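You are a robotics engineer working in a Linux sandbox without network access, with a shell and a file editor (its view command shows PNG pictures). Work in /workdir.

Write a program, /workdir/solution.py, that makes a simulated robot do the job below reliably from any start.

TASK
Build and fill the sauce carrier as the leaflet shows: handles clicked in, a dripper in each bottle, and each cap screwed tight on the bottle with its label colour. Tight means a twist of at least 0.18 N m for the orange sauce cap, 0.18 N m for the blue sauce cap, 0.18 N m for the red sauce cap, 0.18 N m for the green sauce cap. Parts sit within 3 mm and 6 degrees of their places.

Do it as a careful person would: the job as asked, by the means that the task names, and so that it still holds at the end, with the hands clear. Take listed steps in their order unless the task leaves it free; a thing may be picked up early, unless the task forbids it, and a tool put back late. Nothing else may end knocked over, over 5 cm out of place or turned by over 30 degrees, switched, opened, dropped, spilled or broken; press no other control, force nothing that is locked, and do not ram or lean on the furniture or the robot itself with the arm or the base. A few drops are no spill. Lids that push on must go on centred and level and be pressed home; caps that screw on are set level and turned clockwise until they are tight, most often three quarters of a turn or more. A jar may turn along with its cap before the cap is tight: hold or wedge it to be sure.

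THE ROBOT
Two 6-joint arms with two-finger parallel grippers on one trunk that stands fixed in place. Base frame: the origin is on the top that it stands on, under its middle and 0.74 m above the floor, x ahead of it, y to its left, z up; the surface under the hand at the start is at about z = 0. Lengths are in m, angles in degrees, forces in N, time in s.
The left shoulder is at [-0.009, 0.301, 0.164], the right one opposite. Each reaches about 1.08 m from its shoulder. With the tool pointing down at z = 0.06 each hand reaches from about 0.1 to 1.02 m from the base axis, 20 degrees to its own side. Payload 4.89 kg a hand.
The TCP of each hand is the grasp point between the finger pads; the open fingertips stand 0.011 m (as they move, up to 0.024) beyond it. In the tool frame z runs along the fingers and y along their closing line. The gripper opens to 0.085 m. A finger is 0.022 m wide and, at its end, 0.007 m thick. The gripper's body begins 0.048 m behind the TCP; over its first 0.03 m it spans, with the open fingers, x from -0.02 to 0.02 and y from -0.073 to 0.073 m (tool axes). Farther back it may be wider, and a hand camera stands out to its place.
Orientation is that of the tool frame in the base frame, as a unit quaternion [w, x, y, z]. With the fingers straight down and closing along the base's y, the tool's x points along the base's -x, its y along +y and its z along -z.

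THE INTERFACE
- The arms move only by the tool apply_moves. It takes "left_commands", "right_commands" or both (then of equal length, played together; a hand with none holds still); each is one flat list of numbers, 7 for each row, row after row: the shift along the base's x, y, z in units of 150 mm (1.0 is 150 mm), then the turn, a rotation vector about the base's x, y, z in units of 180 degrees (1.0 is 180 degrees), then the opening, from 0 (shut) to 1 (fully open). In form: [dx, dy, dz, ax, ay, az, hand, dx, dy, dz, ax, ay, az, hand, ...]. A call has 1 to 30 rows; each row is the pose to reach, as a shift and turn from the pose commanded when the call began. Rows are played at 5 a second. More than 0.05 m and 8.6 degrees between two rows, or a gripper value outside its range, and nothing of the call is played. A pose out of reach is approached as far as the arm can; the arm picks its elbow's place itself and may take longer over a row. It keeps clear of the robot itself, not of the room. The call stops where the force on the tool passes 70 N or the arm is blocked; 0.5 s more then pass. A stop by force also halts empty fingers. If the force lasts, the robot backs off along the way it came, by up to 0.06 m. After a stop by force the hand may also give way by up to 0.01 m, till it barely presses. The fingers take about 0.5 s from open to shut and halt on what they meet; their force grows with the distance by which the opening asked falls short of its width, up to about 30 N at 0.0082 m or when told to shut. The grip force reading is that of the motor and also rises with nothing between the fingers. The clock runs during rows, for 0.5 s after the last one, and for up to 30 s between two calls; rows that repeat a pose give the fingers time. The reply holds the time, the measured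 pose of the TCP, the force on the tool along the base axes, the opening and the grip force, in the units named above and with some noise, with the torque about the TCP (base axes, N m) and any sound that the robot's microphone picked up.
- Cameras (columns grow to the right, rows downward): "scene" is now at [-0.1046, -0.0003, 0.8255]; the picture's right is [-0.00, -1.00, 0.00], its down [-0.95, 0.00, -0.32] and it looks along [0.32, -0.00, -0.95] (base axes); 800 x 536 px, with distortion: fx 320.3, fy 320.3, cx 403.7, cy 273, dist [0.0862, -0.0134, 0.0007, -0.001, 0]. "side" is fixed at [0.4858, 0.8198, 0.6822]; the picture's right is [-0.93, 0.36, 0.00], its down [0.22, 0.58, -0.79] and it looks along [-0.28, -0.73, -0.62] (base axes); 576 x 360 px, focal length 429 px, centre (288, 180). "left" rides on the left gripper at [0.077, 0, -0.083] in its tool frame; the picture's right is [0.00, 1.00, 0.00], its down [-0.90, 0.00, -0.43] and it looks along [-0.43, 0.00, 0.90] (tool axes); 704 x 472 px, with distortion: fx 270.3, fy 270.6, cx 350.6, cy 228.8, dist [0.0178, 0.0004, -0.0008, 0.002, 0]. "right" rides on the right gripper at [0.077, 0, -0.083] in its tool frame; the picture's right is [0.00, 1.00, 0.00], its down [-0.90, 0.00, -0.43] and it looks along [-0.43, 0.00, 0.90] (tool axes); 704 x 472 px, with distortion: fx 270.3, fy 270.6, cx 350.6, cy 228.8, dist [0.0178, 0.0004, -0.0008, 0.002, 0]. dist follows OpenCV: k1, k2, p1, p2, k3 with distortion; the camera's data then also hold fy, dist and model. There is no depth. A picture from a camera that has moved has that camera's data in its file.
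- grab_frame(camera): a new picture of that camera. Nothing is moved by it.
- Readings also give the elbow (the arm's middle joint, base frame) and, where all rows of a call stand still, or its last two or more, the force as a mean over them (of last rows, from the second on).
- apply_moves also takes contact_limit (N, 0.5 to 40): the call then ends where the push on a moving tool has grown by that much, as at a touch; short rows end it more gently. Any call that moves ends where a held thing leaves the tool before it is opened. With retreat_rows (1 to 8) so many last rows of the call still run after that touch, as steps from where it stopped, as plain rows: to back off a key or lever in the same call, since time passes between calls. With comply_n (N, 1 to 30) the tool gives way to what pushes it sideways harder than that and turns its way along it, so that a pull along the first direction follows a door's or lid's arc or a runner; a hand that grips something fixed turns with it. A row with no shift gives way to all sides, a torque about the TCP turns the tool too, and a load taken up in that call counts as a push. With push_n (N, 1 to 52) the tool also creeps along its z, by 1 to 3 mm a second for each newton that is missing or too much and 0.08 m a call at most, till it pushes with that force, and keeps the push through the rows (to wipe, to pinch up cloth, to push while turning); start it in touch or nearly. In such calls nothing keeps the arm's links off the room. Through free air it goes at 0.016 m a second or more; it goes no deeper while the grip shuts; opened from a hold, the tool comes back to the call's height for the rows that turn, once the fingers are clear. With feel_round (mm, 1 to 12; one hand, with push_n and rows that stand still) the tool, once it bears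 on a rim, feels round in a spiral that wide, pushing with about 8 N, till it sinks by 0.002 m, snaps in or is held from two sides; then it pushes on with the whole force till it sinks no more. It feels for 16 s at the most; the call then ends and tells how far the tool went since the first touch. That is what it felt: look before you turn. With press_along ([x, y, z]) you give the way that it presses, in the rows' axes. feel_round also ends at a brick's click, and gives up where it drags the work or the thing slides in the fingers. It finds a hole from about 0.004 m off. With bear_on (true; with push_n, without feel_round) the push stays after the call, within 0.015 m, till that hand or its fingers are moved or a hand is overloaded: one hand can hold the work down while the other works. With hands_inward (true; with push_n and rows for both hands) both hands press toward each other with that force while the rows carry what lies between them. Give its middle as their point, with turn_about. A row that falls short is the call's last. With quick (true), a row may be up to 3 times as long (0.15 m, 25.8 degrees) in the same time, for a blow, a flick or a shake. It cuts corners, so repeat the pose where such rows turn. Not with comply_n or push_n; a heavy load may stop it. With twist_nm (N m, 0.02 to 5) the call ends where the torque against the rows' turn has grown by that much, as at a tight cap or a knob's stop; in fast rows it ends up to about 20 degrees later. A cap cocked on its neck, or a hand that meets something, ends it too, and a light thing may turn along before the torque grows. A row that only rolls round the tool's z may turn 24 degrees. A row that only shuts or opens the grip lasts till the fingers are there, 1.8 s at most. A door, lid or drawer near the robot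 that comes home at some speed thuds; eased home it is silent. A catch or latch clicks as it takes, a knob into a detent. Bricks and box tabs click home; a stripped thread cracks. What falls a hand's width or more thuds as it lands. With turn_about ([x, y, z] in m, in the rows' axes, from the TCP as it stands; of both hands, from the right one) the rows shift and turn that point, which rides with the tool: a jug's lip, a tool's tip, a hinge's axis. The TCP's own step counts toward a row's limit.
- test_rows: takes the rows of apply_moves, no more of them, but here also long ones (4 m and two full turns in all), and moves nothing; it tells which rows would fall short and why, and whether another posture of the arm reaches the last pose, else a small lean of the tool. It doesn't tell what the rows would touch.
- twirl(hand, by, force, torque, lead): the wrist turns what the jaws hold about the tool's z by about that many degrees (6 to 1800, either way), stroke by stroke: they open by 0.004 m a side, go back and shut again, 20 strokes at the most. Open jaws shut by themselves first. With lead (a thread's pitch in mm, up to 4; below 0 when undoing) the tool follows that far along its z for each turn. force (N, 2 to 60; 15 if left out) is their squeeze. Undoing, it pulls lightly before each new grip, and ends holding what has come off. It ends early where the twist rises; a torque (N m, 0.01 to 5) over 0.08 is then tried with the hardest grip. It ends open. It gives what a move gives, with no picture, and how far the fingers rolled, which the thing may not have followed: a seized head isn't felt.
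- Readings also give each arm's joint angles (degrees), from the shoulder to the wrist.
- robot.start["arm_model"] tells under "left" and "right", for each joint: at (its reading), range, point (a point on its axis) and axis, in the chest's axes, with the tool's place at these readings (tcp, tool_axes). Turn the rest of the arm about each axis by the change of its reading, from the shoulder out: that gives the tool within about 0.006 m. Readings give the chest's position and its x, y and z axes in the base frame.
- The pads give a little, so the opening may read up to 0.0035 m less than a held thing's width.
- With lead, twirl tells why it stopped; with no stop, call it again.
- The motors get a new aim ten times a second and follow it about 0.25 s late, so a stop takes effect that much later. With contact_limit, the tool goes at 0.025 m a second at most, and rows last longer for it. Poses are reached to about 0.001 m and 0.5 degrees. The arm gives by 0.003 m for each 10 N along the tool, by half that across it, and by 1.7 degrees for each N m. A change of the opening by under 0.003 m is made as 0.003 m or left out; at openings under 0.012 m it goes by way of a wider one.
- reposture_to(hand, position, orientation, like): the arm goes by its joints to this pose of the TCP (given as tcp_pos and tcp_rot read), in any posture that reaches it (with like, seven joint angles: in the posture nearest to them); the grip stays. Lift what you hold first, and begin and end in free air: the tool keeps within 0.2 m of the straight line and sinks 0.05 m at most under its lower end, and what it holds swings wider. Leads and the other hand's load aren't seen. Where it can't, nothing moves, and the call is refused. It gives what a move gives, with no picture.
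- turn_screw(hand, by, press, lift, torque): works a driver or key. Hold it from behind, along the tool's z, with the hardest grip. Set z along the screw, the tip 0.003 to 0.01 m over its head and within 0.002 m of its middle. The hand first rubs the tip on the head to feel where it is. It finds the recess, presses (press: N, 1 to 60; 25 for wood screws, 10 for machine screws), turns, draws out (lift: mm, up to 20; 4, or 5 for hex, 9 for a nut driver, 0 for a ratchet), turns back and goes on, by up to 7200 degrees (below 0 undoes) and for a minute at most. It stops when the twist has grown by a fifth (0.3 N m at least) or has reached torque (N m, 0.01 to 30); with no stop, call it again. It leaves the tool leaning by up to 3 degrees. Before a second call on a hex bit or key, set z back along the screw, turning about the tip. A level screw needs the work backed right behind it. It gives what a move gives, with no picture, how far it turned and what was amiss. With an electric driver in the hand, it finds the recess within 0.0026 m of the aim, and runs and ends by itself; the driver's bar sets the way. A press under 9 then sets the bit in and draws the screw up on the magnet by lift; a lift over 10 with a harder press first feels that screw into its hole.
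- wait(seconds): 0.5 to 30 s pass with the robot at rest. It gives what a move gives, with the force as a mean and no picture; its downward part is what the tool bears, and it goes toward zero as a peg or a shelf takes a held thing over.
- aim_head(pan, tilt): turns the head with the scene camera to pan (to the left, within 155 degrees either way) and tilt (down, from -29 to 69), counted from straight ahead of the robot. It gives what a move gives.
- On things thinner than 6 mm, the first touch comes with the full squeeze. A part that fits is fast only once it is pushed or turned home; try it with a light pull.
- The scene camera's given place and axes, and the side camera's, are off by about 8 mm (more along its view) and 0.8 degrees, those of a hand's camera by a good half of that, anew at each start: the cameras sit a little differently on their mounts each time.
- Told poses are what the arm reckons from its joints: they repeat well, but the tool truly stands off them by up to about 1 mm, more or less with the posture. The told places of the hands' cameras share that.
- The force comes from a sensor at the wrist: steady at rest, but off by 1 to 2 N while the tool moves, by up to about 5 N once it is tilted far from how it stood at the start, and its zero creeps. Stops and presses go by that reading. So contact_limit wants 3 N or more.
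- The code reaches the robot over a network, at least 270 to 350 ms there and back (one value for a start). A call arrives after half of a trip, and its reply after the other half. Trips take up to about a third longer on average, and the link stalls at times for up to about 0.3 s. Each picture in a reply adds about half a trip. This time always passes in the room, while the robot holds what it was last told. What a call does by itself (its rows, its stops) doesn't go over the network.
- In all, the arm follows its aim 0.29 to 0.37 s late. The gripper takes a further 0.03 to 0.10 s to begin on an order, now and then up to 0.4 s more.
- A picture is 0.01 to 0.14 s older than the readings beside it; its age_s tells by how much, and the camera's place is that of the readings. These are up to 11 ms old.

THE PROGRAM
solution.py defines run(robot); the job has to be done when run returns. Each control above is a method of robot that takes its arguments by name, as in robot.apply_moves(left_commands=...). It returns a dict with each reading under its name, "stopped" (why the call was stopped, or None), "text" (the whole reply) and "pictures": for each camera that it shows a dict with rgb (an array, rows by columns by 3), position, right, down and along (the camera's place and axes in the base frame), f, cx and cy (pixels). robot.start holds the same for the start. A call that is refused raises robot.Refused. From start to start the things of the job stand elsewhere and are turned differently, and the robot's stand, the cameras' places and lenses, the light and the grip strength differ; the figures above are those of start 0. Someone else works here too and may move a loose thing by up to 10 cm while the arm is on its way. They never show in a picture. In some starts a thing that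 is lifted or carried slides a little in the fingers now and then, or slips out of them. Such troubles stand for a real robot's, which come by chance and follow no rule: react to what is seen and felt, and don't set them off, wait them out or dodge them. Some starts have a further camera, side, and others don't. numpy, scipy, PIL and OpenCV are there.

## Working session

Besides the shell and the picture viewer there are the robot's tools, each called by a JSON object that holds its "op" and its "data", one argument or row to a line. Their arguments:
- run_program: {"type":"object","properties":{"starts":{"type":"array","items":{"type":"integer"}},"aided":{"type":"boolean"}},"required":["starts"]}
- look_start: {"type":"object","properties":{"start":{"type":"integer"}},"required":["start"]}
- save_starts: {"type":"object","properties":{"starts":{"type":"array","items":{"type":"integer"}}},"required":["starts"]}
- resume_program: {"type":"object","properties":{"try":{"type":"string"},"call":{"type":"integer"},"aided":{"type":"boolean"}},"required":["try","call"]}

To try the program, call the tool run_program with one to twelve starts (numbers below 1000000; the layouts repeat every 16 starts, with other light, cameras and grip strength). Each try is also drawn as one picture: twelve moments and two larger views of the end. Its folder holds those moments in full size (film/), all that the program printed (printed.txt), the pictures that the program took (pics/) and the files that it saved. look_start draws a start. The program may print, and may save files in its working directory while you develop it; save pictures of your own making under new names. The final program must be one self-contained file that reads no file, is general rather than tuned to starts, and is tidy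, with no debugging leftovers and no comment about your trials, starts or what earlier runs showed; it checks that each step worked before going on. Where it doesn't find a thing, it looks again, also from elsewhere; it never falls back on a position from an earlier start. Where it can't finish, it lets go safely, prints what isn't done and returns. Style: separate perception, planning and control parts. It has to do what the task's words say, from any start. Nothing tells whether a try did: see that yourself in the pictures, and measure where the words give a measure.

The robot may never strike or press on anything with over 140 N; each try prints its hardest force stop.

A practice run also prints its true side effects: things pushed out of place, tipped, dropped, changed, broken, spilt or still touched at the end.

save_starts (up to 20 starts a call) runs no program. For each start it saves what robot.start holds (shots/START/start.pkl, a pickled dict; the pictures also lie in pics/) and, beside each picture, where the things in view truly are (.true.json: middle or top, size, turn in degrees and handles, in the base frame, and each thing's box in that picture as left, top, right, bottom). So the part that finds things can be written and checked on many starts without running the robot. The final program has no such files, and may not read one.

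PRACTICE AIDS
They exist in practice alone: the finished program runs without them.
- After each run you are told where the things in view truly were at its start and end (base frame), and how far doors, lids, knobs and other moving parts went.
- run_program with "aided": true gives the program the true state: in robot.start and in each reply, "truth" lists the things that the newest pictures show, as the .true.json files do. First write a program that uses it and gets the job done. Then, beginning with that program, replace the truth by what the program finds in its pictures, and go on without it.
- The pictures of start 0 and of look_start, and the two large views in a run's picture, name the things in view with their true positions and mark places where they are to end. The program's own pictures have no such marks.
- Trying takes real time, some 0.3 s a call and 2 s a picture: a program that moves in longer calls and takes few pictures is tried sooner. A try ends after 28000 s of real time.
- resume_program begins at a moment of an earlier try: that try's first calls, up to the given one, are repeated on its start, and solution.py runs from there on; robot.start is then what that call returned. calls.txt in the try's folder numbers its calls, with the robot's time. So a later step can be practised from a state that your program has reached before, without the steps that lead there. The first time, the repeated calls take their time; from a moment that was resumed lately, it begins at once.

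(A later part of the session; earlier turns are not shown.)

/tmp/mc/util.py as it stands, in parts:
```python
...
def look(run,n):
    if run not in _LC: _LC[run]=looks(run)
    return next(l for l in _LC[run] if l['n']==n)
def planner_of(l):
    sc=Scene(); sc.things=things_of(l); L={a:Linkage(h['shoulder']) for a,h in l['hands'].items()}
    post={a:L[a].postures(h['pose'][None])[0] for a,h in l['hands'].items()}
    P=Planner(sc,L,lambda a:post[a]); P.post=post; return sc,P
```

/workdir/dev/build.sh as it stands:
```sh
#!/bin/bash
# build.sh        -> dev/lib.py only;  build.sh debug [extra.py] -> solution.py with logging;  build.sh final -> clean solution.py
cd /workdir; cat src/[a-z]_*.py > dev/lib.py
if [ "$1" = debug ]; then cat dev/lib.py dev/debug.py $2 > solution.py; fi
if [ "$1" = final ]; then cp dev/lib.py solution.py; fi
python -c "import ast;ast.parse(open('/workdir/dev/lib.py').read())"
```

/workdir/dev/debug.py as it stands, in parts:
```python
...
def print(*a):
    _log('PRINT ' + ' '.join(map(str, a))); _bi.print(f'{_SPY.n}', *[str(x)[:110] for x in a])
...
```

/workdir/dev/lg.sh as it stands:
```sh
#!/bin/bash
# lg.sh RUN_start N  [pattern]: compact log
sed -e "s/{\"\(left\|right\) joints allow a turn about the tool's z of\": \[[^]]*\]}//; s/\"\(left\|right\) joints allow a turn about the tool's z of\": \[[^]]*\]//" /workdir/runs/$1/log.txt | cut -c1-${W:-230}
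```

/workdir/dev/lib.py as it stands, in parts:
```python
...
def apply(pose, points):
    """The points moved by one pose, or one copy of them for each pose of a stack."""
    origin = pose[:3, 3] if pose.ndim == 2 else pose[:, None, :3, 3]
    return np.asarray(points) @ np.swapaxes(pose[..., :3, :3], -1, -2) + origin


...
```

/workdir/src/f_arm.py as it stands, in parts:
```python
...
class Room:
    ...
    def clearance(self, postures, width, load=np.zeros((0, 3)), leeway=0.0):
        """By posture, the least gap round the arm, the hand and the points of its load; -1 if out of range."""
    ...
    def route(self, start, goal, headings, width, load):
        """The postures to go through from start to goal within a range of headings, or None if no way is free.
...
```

```bash
cd /workdir; cat src/g_plans.py; sed -n 98,150p src/i_job.py
```

```text
# ======================================================================================
# Planning: the steps, and which hand does them how
# ======================================================================================

STAND_OFF = 0.07
LIFT = 0.06
HOVER = 0.022
CAP_GRIP = 0.006
DRAWING_STROKE = 0.04
WIDE_BERTH, USUAL_BERTH, TIGHT_BERTH = 0.015, 0.012, 0.005  # between a shoulder's housing and things


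@dataclass(frozen=True)
class Seat:
    """Where the leaflet puts a part in the base's frame (mm, degrees).

    The part slides in by `depth`. Once it is within `slack` of its place, it is past all edges.
    """
    kind: Kind
    place: tuple
    depth: float
    slack: float
    yaw: float = 0.0
    sauce: str = ""

    def __str__(self):
        return f"{self.sauce} {self.kind.name}".strip()

    def pose_on(self, base_pose):
        return base_pose @ standing(np.array(self.place) * MM, self.yaw * DEG)

    def takes(self, thing):
        return thing.kind is self.kind and thing.state == LOOSE and thing.sauce in ("", self.sauce)


CELLS = tuple(zip(SAUCES, (-85.5, -28.5, 28.5, 85.5)))
LEAFLET_STEPS = ([Seat(SLAT, (0, y, 12), 60, 12) for y in (-30.65, 30.65)],
                 [Seat(DIVIDER, (x, 0, 12), 55, 14, yaw=90) for x in (0, -57, 57)],
                 [Seat(BOTTLE, (x, 0, 12), 60, 14, sauce=sauce) for sauce, x in CELLS],
                 [Seat(DRIPPER, (x, 0, 145), 9, 6, sauce=sauce) for sauce, x in CELLS],
                 [Seat(CAP, (x, 0, 146), 21, 5, sauce=sauce) for sauce, x in CELLS],
                 [Seat(HANDLE, (x, 0, 53), 19, 8) for x in (-128.4, 128.4)])
SEATS = [seat for step in LEAFLET_STEPS for seat in step]


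def either_way(*amounts):
    return sorted({sign * amount for amount in amounts for sign in (1, -1)})


@lru_cache(maxsize=None)
def grips_of(kind):
    """The pinch of each grip, and the tool's poses in the part's frame by grip and spin."""
    pinches, grips = [], []
    for pinch in kind.pinches:
        frame = shift(np.array(pinch.point) * MM) @ turn(np.array(pinch.turned) * DEG) @ TOOL_DOWN
        reach = pinch.bite * MM - fingertip(pinch.width * MM)
        for lean, aside in itertools.product(either_way(*pinch.leans), either_way(pinch.aside)):
            grip = frame @ turn(Y * lean * DEG) @ shift(X * aside * MM + Z * reach)
            pinches.append(pinch)
            grips.append(turn(np.outer(kind.spins, Z * DEG)) @ grip)
    return pinches, np.array(grips)


@dataclass
class Transfer:
    """One hand takes a part by `grip` and sets it down at `goal @ spin`."""
    side: str
    pinch: Pinch
    grip: np.ndarray
    goal: np.ndarray
    spin: np.ndarray
    cost: float


class Planner:
    """Chooses hands, grips, viewpoints and ways.

    `posture_of(side)` tells where an arm is now. It shuns the postures in which an arm was `hindered`.
    """

    def __init__(self, scene, linkages, posture_of, housing_berth=USUAL_BERTH):
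        self.scene, self.linkages, self.posture_of, self.housing_berth = scene, linkages, posture_of, housing_berth
        self.hindered = {side: [] for side in SIDES}

    def room(self, side, other_parked=True):
        """The room for one arm, with the other arm parked or where it is now."""
        other = OTHER[side]
        posture = (self.parking(other) if other_parked else self.posture_of(other))[None]
        hand = apply(self.linkages[other].poses(posture)[0], HAND_CAPSULES[:, :6].reshape(-1, 3))
        slim_pole = CAMERA_POLE - np.r_[np.zeros(6), Room.robot_berth / 2]
        capsules = np.r_[slim_pole, self.linkages[other].capsules(posture)[0],
                         np.c_[hand.reshape(-1, 6), HAND_CAPSULES[:, 6]]]
        room = Room(self.linkages[side], self.obstacles(), capsules, self.wall)
        for leaflet in self.scene.all_of(LEAFLET):
            room.strip = leaflet.middle[1] + np.array([-0.8, 0.8])
        return room

    @property
    def wall(self):
        """The x of the wall that the leaflet leans on; a nearer one till that is known."""
        return next((leaflet.corners[:, 0].max() + 0.03 for leaflet in self.scene.all_of(LEAFLET)), 0.6)

    def obstacles(self, *without):
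        return [thing for thing in self.scene.things if thing.state != HELD and thing not in without]

    def from_shoulders(self, points):
        return np.min([length(points[..., :2] - linkage.shoulder[:2]) for linkage in self.linkages.values()], axis=0)

    def in_order(self, seats, base):
        """The seats, with those last whose parts would stand in the way of a shoulder's housing."""
        return sorted(seats, key=lambda seat: self.from_shoulders(seat.pose_on(base.pose)[:3, 3])
                      < Linkage.HOUSING_SWEEP + 0.035)

    def free_headings(self, side):
        room = Room(self.linkages[side], self.obstacles(), CAMERA_POLE, self.wall)
        return room.free_headings(self.posture_of(side), self.housing_berth)

    def route(self, side, goal, width, load):
        """The postures through which an arm gets to a goal, past the other arm as it stands; else None."""
        room = self.room(side, other_parked=False)
        return room.route(self.posture_of(side), goal, self.free_headings(side), width, load)

    def parking(self, side):
        """The posture in which an arm is least in the other's way."""
        heading = np.clip(self.linkages[side].outward * 150 * DEG, *self.free_headings(side))
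        return np.array([heading, 0.36, CRUISE, 0, 0, 0])

    def station_costs(self, side, poses, lines):
        """The cost of working at each tool pose, and the postures there; infinite where it can't.

        Each of the `lines` is (things, opening, function): the function gives poses that the
        tool must be able to pass too.
        """
        linkage, (low, high) = self.linkages[side], self.free_headings(side)
        postures, gaps = linkage.postures(poses), np.full(len(poses), 0.012)
        room = self.room(side)
        for room.things, opening, passes in lines:
            for share in 0, 1, 0.3, 0.6:
                alive = gaps > MM
                if alive.any():
                    passed = linkage.postures(passes(poses[alive], share))
                    same_turn = np.abs(passed - postures[alive]).max(axis=1) < 1
                    usable = same_turn & (low <= passed[:, 0]) & (passed[:, 0] <= high)
                    gaps[alive] = np.minimum(gaps[alive], room.clearance(passed, opening)) * usable
        tilts = np.arccos(np.clip(-poses[:, 2, 2], -1, 1))
        risks = sum(np.exp(-length((postures - other) * TRAVEL_WEIGHTS) / 0.5) for other in self.hindered[side])
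        risks += 3 * np.maximum(linkage.overreach(postures) + 7 * DEG, 0)
        return np.where(gaps > MM, 1.5 * tilts + 30 * (0.012 - gaps) + risks, np.inf), postures

    def holds(self, side, kind, pose, rise, things, fitting):
        """The costs and postures, by grip and spin, of holding a part at this pose."""
        pinches, grips = grips_of(kind)
        costs, postures = np.full(grips.shape[:2], np.inf), np.zeros(grips.shape[:2] + (6,))
        level = np.abs((pose @ grips)[..., 2, 1]) < 0.22
        for rank, pinch in list(enumerate(kind.pinches))[not is_upright(pose):1 if fitting else None]:
            chosen = np.array([[other is pinch] for other in pinches]) & level
            if chosen.any():
                costs[chosen], postures[chosen] = self.station_costs(side, pose @ grips[chosen], [
                    (things + [Thing(kind, pose)], pinch.opening,
                     lambda poses, share: backed_off(poses, share * STAND_OFF)),
                    (things, pinch.width * MM, lambda poses, share: raised(poses, share * rise))])
                costs[chosen] += 0.3 * rank
        return costs, postures

    def _best_transfer(self, kind, picks, places, goal):
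        pinches, grips = grips_of(kind)
        options = []
        for side in picks.keys() & places.keys():
            (pick_costs, starts), (place_costs, ends) = picks[side], places[side]
            travel = (length((starts - self.posture_of(side)) * TRAVEL_WEIGHTS)[:, :, None]
                      + length((starts[:, :, None] - ends[:, None]) * TRAVEL_WEIGHTS))
            costs = pick_costs[:, :, None] + 1.2 * place_costs[:, None] + 0.12 * travel
            grip, first, last = np.unravel_index(np.argmin(costs), costs.shape)
            options.append(Transfer(side, pinches[grip], grips[grip, first], goal,
                                    grips[grip, last] @ inverse(grips[grip, first]), costs.min()))
        return min((option for option in options if option.cost < np.inf), key=lambda o: o.cost, default=None)

    def _able_hands(self, kind, pose, rise, things, fitting=False):
        holds = {side: self.holds(side, kind, pose, rise, things, fitting) for side in SIDES}
        return {side: hold for side, hold in holds.items() if hold[0].min() < np.inf}

    def transfer(self, thing, goal, rise):
        """How to bring a part to its goal, or to a spot from where that can be done; else None.

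        On that spot it may have to be set down in each of its rests in turn, till it stands upright.
        """
        kind, things = thing.kind, self.obstacles(thing)
        picks = self._able_hands(kind, thing.pose, LIFT, things)
        places = self._able_hands(kind, goal, rise, things, fitting=True) if picks else {}
        direct = self._best_transfer(kind, picks, places, goal)
        if direct or not places:
            return direct
        onward = [(spot, [places]) for spot in self.free_spots(kind, things, (thing.middle + goal[:3, 3]) / 2)]
        for rest in kind.resting_poses:
            for spot, ends in onward:
                stops = []
                for pose in self.roomy_poses(kind, things, spot, rest) if ends else ():
                    stop = self._able_hands(kind, pose, LIFT, things)
                    if any(self._best_transfer(kind, stop, end, None) for end in ends):
                        first_leg = self._best_transfer(kind, picks, stop, pose)
                        if first_leg:
                            return first_leg
                        stops.append(stop)
                ends[:] = stops
        return None

    def gaps_round(self, points, things):
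        """How far each point is from these things, the wall and the room that the robot's feet need."""
        feet = np.vstack([CAMERA_POLE] + [np.r_[linkage.shoulder * [1, 1, 0], linkage.shoulder, 0.075]
                                          for linkage in self.linkages.values()])
        return np.min([capsule_gaps(np.c_[points, np.full(len(points), 0.016)][:, None], feet),
                       self.wall - points[:, 0], *(thing.distance(points) for thing in things)], axis=0)

    def roomy_poses(self, kind, things, spot, rest):
        """The poses in which a part can be put on a spot in this rest, with some room all round.

        A handle stands nowhere but in its rack.
        """
        if kind is HANDLE and is_upright(rest):
            yield from self.scene.sockets_for(kind)
            return
        for yaw in np.arange(1 if kind.is_round and is_upright(rest) else 8) * 45 * DEG:
            pose = standing(spot, yaw) @ rest
            points = apply(pose, kind.shape.surface[::3])
            probes = points * [1, 1, 0] + (spot[2] + 5 * MM) * Z + np.resize(0.012 * circle(7), points.shape)
            if (self.gaps_round(probes, things).min() > 4 * MM
                    and (points[:, 2].max() < 0.08 or self.from_shoulders(spot) > Linkage.HOUSING_SWEEP + 0.035)):
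                yield pose

    def free_spots(self, kind, things, near):
        """Some spots on the bare table or a tray with room to stand a part, near and open ones first."""
        sides = [linkage.shoulder[1] for linkage in self.linkages.values()]
        spots = grid(np.arange(0.05, 0.46, 0.05), np.arange(min(sides), max(sides), 0.05), [0])
        spots[:, 2] = self.scene.floor_at(spots)
        for middle, radius in self.scene.haunts(*self.scene.missing(*PARTS)):
            spots = spots[length(spots - middle) > radius]
        hemmed_in = (self.from_shoulders(spots) < 0.25) | (self.gaps_round(spots + 0.06 * Z, things) < 0.055)
        free = (spot for spot in spots[np.argsort(length(spots - near) + 0.15 * hemmed_in)]
                if list(self.roomy_poses(kind, things, spot, kind.resting_poses[0])))
        return itertools.islice(free, 30)

    def turning(self, top):
        """The hand and the range of postures for turning a cap with its top at this point, or None."""
        options = []
        for side, linkage in self.linkages.items():
            postures = np.repeat(linkage.postures((shift(top + CAP_GRIP * Z) @ TOOL_DOWN)[None]), 35, axis=0)
            postures[:, 5] = np.linspace(165, -165, 35) * DEG
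            costs, _ = self.station_costs(side, linkage.poses(postures), [
                (self.obstacles(), CAP_WIDTH + FINGER_PLAY, lambda poses, share: backed_off(poses, share * STAND_OFF))])
            for able, run in itertools.groupby(zip(costs < np.inf, postures), key=lambda pair: pair[0]):
                run = np.array([posture for _, posture in run])
                if able and len(run) > 9:
                    travel = length((run[0] - self.posture_of(side)) * TRAVEL_WEIGHTS)
                    options.append((travel - 0.1 * len(run), side, run))
        return min(options, key=lambda option: option[0])[1:] if options else None

    def pressing(self, part, top, leans=(0, 12), stroke=0 * Z):
        """The hand and tool pose for pressing on a part with shut fingers, at this level pose; else None."""
        poses = np.array([top @ turn(Z * spin) @ TOOL_DOWN @ turn(Y * lean) @ shift(-fingertip(0) * Z)
                          for spin, lean in grid((0, 90, 180, 270), either_way(*leans)) * DEG])
        lines = [(self.obstacles(part), 0, lambda poses, share: backed_off(poses, share * STAND_OFF)),
                 (self.obstacles(part), 0, lambda poses, share: shift(stroke) @ backed_off(poses, share * STAND_OFF))]
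        options = [(cost + 0.12 * length((posture - self.posture_of(side)) * TRAVEL_WEIGHTS), side, pose)
                   for side in SIDES for cost, posture, pose in zip(*self.station_costs(side, poses, lines), poses)]
        cost, side, pose = min(options, key=lambda option: option[0])
        return (side, pose) if cost < np.inf else None

    def drawing_out(self, part):
        """The hand, tool pose and stroke for drawing a lying part toward the open under shut fingers, or None."""
        surface, things = apply(part.pose, part.kind.shape.surface), self.obstacles(part)
        crest = surface[np.argmax(surface[:, 2] - 0.1 * length(surface - part.middle))]
        top = standing(crest, np.arctan2(part.pose[1, 2], part.pose[0, 2]))
        strokes = apply(top, DRAWING_STROKE * np.array([X, Y, -X, -Y])) - crest
        gaps = np.array([self.gaps_round(surface + 2 * MM * Z + stroke, things) for stroke in strokes])
        for index in np.argsort(-np.minimum(gaps, 0.1).mean(axis=1)):
            plan = gaps[index].min() > 0 and self.pressing(part, top, (0, 15, 30), strokes[index])
            if plan:
                return *plan, strokes[index]
        return None

    def can_finish_on(self, base_pose):
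        """Whether the caps and handles, which need the most room, can be fitted with the base about here."""
        return all(self._with_filled_base(shift(error) @ base_pose).can_finish() for error in circle(3) * 5 * MM)

    def _with_filled_base(self, base_pose):
        """A planner for the time when the bottles stand in the base, and both arms face it."""
        scene = Scene()
        scene.things = [thing for thing in self.scene.sure_of(LEAFLET, HANDLE, *TRAYS) if thing.state == LOOSE]
        scene.things += [Thing(BASE, base_pose)]
        scene.things += [Thing(seat.kind, seat.pose_on(base_pose)) for seat in SEATS if seat.kind in (BOTTLE, CAP)]
        facing = {side: linkage.postures((base_pose @ TOOL_DOWN)[None])[0] for side, linkage in self.linkages.items()}
        return Planner(scene, self.linkages, facing.get, WIDE_BERTH)

    def can_finish(self):
        seats, base = LEAFLET_STEPS[-1], self.scene.all_of(BASE)[0]
        return (all(self.turning(cap.top) for cap in self.scene.all_of(CAP))
                and all(self.transfer(handle, seat.pose_on(base.pose), seat.depth * MM + HOVER)
                        for handle in self.scene.all_of(HANDLE) for seat in seats))

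    def base_shift(self, base):
        """The smallest slide of the base that brings all its seats within reach, or None."""
        things = [thing for thing in self.obstacles(base) if thing.state == LOOSE]
        offsets = np.vstack([0 * Z] + [circle(12) * radius * MM for radius in (15, 30, 46, 70, 95)])
        steps = np.array([np.r_[offset, angle * DEG * Z] for offset in offsets for angle in range(-56, 57, 14)])
        picks = self._able_hands(BASE, base.pose, 0, self.obstacles(base))
        sizes = (length(steps[:, :3]) / 0.05) ** 4 + (steps[:, 5] / (30 * DEG)) ** 4
        for step in steps[np.argsort(sizes)] if picks else ():
            way = np.array([nudged(base.pose, step * share) for share in (1, 0.7, 0.4)])
            swept = apply(way, BASE.shape.points[::5])
            if all(thing.distance(swept).min() > 6 * MM for thing in things) and self.can_finish_on(way[0]):
                slide = self._best_transfer(BASE, picks, self._able_hands(BASE, way[0], 0, things), way[0])
                if slide and slide.spin[0, 0] > 0:
                    return slide
        return None

    def viewpoints(self, target, nearest, earlier_eyes):
        """The (side, posture) pairs for a look at the target, the best first."""
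        poses = np.array([standing(target, yaw) @ turn(Y * tilt) @ backed_off(TOOL_DOWN, distance) for
                          yaw, tilt, distance in grid(np.arange(12) * 30 * DEG, np.arange(-2, 3) * 18 * DEG,
                                                      nearest + np.array([0, 0.08, 0.15]))])
        poses = poses[poses[:, 2, 3] > 0.92 * nearest]
        eyes = (poses @ NOMINAL_MOUNT)[:, :3, 3]
        spots = target + np.r_[0.02 * circle(3), 0.09 * circle(5)]
        rays = np.linspace(eyes[:, None], spots, 12)[2:-1].transpose(1, 2, 0, 3)
        rays = np.concatenate([rays, 0 * rays[..., :1]], axis=-1)
        novelty = sum(np.exp(-(length(eyes - eye) / 0.09) ** 2) for eye in earlier_eyes)
        options = []
        for side in SIDES:
            room = self.room(side)
            costs, postures = self.station_costs(side, poses, [(room.things, FULLY_OPEN, lambda poses, _: poses)])
            for opening in 0, FULLY_OPEN / 2, FULLY_OPEN:
                costs[room.clearance(postures, opening) < BERTH] = np.inf
            own = self.linkages[side].capsules(postures)[:, :Linkage.ELBOW]
            hidden = np.mean([np.min([capsule_gaps(ray, own), capsule_gaps(ray, room.capsules),
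                                      room.gaps_to_things(ray)], axis=0) < 0.005
                              for ray in rays.swapaxes(0, 1)], axis=0)
            costs = (0.3 * costs + 2 * hidden + novelty + 3 * length(eyes - target)
                     + 0.4 * length((postures - self.posture_of(side)) * TRAVEL_WEIGHTS))
            options += [(cost, side, posture) for cost, posture in zip(costs, postures) if cost < np.inf]
        return [option[1:] for option in sorted(options, key=lambda option: option[0])]

    def next_target(self, kinds, looks):
        """The spot where missing things most likely are, given the (view, target) looks so far."""
        spots = grid(np.arange(-0.15, 0.5, 0.04), np.arange(-0.6, 1.1, 0.04), [0.02])
        known = self.scene.all_of(*FIXTURES)
        anchors = [thing.middle for thing in known] or [np.array([0.3, 0.2, 0])]
        odds = np.exp(-cdist(spots, anchors).min(axis=1) / 0.3)
        sweep = 0.25
        if set(kinds) & set(FIXTURES):
            sweep = 0.14
            odds *= np.exp(-((spots[:, 0] - 0.38) / 0.2) ** 2)
            for thing in self.scene.sure_of(*FIXTURES):
                odds *= np.clip(thing.distance(spots) / 0.12, 0.02, 1)
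        for middle, radius in self.scene.haunts(*kinds):
            odds += 20 * np.exp(-(length(spots - middle) / (radius + 0.05)) ** 2)
        for view, target in looks:
            plain = view.shows(spots) & (length(spots - view.eye) < 0.9 * min(kind.sight for kind in kinds))
            odds *= 1 - 0.9 * plain * np.exp(-(length(spots - target) / sweep) ** 4)
        for thing in self.scene.all_of(*kinds):
            odds += 20 * thing.doubted * np.exp(-(length((spots - thing.middle)[:, :2]) / 0.04) ** 2)
        for _, target in looks:
            odds *= 1 - 0.6 * np.exp(-(length(spots - target) / 0.08) ** 2)
        return spots[np.argmax(odds)]
    def grasp(self, thing, transfer):
        """Shuts the transfer's hand on a thing. Gives the thing's pose in the tool frame."""
        hand, pinch = self.hands[transfer.side], transfer.pinch
        self.stand_before(hand, thing, transfer.grip, pinch.opening)
        self.look_at(hand, thing)
        hand.close_in(backed_off(thing.pose @ transfer.grip, 2 * MM * pinch.on_shoulder))
        if pinch.on_shoulder:
            hand.set_opening((pinch.width + 3.5) * MM)
            hand.touch_down(6 * MM)
            hand.glide(raised(hand.pose, -1.2 * MM))
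            hand.set_opening(pinch.width * MM, gripping=True)
        planned = inverse(transfer.grip)
        miss = difference(inverse(hand.pose) @ thing.pose, planned)
        if not hand.pinch(pinch.width * MM):
            self.scene.disbelieve(thing)
            raise Setback(f"the fingers did not close on the {thing.kind.name}")
        return nudged(planned, miss * [1, 0, not pinch.on_shoulder, 0, 1, 0])

    def pick_up(self, part, transfer):
        """Grasps and lifts a part. If it slides far between the pads, it goes straight back down."""
        hand, pose_in_tool = self.hands[transfer.side], self.grasp(part, transfer)
        self.origin, grasp = (part.pose, part.carrier), hand.pose
        hand.hold(part, pose_in_tool)
        hand.glide(raised(grasp, LIFT))
        self.look_at(hand)
        if (hand.pose @ pose_in_tool - part.pose)[2, 3] > INSECURE_SLIDE:
            hand.touch_down(LIFT + 3 * MM)
            if hand.height - grasp[2, 3] > INSECURE_SLIDE / 2:
                self.release(hand, *self.origin)
                raise Setback(f"the {part.kind.name} slid in the fingers")
            hand.hold(part, pose_in_tool)
            hand.glide(raised(grasp, LIFT))
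        return hand

    def hover_over(self, hand, goal, height):
        self.go(hand, hand.posture_for(raised(goal @ inverse(hand.load_pose), height)))

    @staticmethod
    def lower_load(hand, goal, height):
        """Lowers the load from a height above its goal. Tells at what height it bears, or None."""
        aim = goal @ inverse(hand.load_pose)
        if not hand.glide(raised(aim, height), CAREFUL, contact_limit=5):
            hand.settle_at(raised(aim, height))
            if not (hand.load.kind is SLAT and hand.wiggle_in() or hand.touch_down(height + 0.016)):
                return None
        return hand.height - aim[2, 3]

    def slide_in(self, hand, goal, depth, slack, offsets):
        """Slides the load down a seat till it bears within `slack` of its goal.

        Where it bears on an edge, it is lifted and tried at the next offset. If none will do,
        it ends above the seat again and gives False.
        """
```

```bash
cd /workdir; dev/build.sh debug; cat dev/lc.sh; dev/lc.sh 033_start210 185 206 | cut -c1-250
```

```text
#!/bin/bash
# lc.sh RUN_startS FROM TO : very compact log
W=400 /workdir/dev/lg.sh $1 | grep -v "  route ->\|update cpu[0-9.]* $\| n1  p" | awk -v a=$2 -v b=$3 '($1>=a && $1<=b)' | sed -e "s/{'stopped': 'stopped in row \([0-9]*\).*/STOP\1/; s/{'contact_limit': [0-9]*}/cl/; s/ cpu[0-9.]*//; s/  */ /g" | cut -d' ' -f1,3- | cut -c1-${C:-170}
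185 mv l n21 cl p[309.7 617.8 161.8] w22.0 F[ 0.2 -0.2 -2.3] T[0.01 0.02 0.01] STOP13
185 lower_load -> 0.0040
186 mv l n2 p[309.7 617.9 161.8] w36.4 F[ 0.5 -0.2 -0.1] T[0.02 0.08 0.02] 
187 mv l n5 p[310.1 617.9 231.8] w36.4 F[-0.2 -0.4 -0.4] T[ 0.05 -0.02 0. ] 
187 feel_height blue bottle(-28.5, 0, 12)
187 stand_before left <blue bottle [310.3 618.5 12. ] y73.8 up1.00 fitted> [ 0. -0. 166.1] 0
187 route [ 1.11 0.29 0.31 0. -0. -1.13] [ 1.1 0.29 0.33 -0. -0. -1.39] [-2.9322,2.9322] 0.0364 []
188 mv l n4 p[309.9 618.6 247.6] w0.0 F[ 0. -0.2 -0.6] T[0.03 0.01 0. ] 
189 mv l n11 cl p[310.2 618.6 198.1] w0.0 F[ 0.6 -0.2 -0.5] T[0.02 0.08 0.01] 
190 mv l n15 cl p[310.2 618.9 177.9] w0.0 F[-0.3 -0.6 0.7] T[ 0.03 -0.02 0.02] STOP14
191 mv l n5 p[310.9 619. 248.2] w0.0 F[-0.4 0.2 -0.4] T[-0.04 -0.05 0. ] 
191 find base bottle
191 pick_up <red bottle [ 50.5 199.9 22.6] y-100.7 up0.01 loose> T(left w46.4 lean90 c1.31)
191 stand_before left <red bottle [ 50.5 199.9 22.6] y-100.7 up0.01 loose> [-7.7 0. 66. ] 0.0604
191 route [ 1.1 0.29 0.33 0. -0. -1.39] [-1.15 0.25 0.18 -0.01 -0.01 -0.61] [-2.9322,2.9322] 0.0604 []
192 mv l n8 p[344.3 350. 235.8] w60.4 F[ 0.4 0.7 -0.4] T[-0.11 0.06 0.01] 
193 mv l n12 p[ 38.2 136.3 100.5] w60.4 F[ 0.4 -0.3 0.1] T[0.05 0.05 0.01] 
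194 closeup True <red bottle [ 52.2 200. 22.6] y-101.1 up0.01 loose> moved[-0.01 0. 0. ] sup0.74 true-est[ 0.5 -0.3 -0.3] yaw169.0 tilt90
195 mv l n3 p[ 39.5 136.2 71. ] w60.4 F[ 0.3 -0.6 0.2] T[0.08 0.03 0.03] 
196 mv l n10 cl p[ 39.6 135.2 31. ] w60.4 F[ 0.6 -0.3 0.2] T[0.04 0.08 0.01] 
197 mv l n2 p[ 40.1 134.6 31. ] w44.8 F[-0.2 0.3 -0.7] T[-0.03 0. 0.01] 
198 mv l n5 p[ 39.6 135. 91.1] w44.8 F[ 0.2 -0.1 -3.2] T[-0.01 0.02 0. ] 
199 inhand bottle [ 0. 0. -0. -0. -0. 0.] sup0.57 true-est[ 0.4 -0.1 -0.4] yaw169.0 tilt90
199 set_down left [ 79. 130. 23.]
199 route [-1.14 0.25 0.17 -0.01 -0.01 -0.62] [-0.83 0.27 0.17 -0. 0. 0.83] [-2.9322,2.9322] 0.0448 [[ 0.07 0. 0.03] [-0.08 -0. -0. ] [ 0.01 -0. -0.02]
200 mv l n15 p[145.2 129.5 91.3] w44.8 F[ 0.5 -0.8 -3.1] T[0.09 0.04 0.01] 
201 inhand bottle [ 0. 0. 0. -0. 0. -0.] sup0.58 true-est[-0.1 -0.5 -0.5] yaw-90.0 tilt91
202 mv l n7 p[145.2 130. 62.7] w44.8 F[ 0.6 -0.3 -2.5] T[0.03 0.06 0.02] 
202 lower_load left [ 79. 130. 23.] 0.0210
203 mv l n4 cl p[145.4 130.1 51.7] w44.8 F[-0.1 -0.3 -3.1] T[ 0.04 -0.04 0.02] 
```

```bash
cd /workdir; cat > dev/tmp.py <<'E'
from util import *
l=look('033_start210',199); sc,P=planner_of(l); h=l['hands']['left']
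load=apply(h['load_pose'],sc.things[h['load']].kind.shape.extremes)
t=time.time()
r=P.route('left',np.array([-0.83,0.27,0.17,0,0,0.83]),.0448,load); print(r,time.time()-t)
room=P.room('left',False)
way=np.linspace(P.post['left'],np.array([-0.83,0.27,0.17,0,0,0.83]),12)
print(room.clearance(way,.0448,load)*1000); print(room.clearance(way,.0448)*1000)
l=look('034_start223',802); sc,P=planner_of(l); s=l['side']; print(s)
P.post[s]=np.array([-0.35,0.19,0.23,0,0.01,-3.06])
t=time.time()
r=P.route(s,np.array([1.29,0.24,0.2,0,0,-1.37]),.03,np.zeros((0,3))); print(r,time.time()-t)
E
python dev/tmp.py
```

```text
[[-0.83  0.27  0.17  0.    0.    0.83]] 0.2294607162475586
[-25.37 -15.33  18.43  40.    40.    40.    40.    40.    40.    40.    40.    40.  ]
[40. 40. 40. 40. 40. 40. 40. 40. 40. 40. 40. 40.]
left
[[-0.62  0.23  0.32  0.    0.   -2.76]
 [ 1.29  0.24  0.2   0.    0.   -1.37]] 0.6260175704956055
```

```bash
cd /workdir; dev/build.sh debug; python dev/lint.py; (cd dev; timeout 500 python t_plan.py 0 4 8 15)
```

```text
2536 lines
start 0 can finish False 1.0 ('left', array([  0.,   0.,   0.,   0.,   0., -14.])) 19.5
   sl:L(12) sl:L(12) di:R(22) di:R(12) di:R(12) obo:R(12) bbo:R(12) rbo:R60>RELAY[ 0.1  -0.12](32) rbo:R(22) gbo:R(12) odr:R(12) bdr:R(22) rdr:R(22) gdr:L(22) oca:L(12) bca:L(12) rca:L(22) gca:L(12) ha:R(22) ha:R(12) 57
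start 4 can finish False 1.0 ('left', array([ 14.49,  -3.88,   0.  ,   0.  ,   0.  , -14.  ])) 40.4
   sl:L(12) sl:L(12) di:R(22) di:R(12) di:R(12) obo:R(12) bbo:R(12) rbo:R60>RELAY[ 0.25 -0.12](22) rbo:R(22) gbo:R(13) odr:R67>RELAY[ 0.4  -0.11](21) odr:R35>RELAY[ 0.4  -0.12](11) odr:R(12) bdr:R(12) rdr:R(12) gdr:L(22) oca:L(12) bca:R45(12) rca:R(22) gca:L(22) ha:R(22) ha:R(22) 105
start 8 can finish True 3.9 
   sl:L(12) sl:L(12) di:L(12) di:L(12) di:L(12) obo:L(12) bbo:L(11) rbo:L(12) gbo:L(12) odr:L(12) bdr:L(12) rdr:L(12) gdr:L(22) oca:L(12) bca:L30(22) rca:L(12) gca:L(12) ha:L(21) ha:L15(14) 34
start 15 can finish False 0.5 ('left', array([ 11.91, -44.43,   0.  ,   0.  ,   0.  ,  14.  ])) 52.5
   sl:L(12) sl:L(11) di:L(12) di:L(12) di:L(12) obo:L(12) bbo:L(12) rbo:L(11) gbo:L(12) odr:L(12) bdr:L(12) rdr:L(12) gdr:L(12) oca:L(12) bca:L(12) rca:L(12) gca:L(12) ha:L(12) ha:L15(23) 81
```

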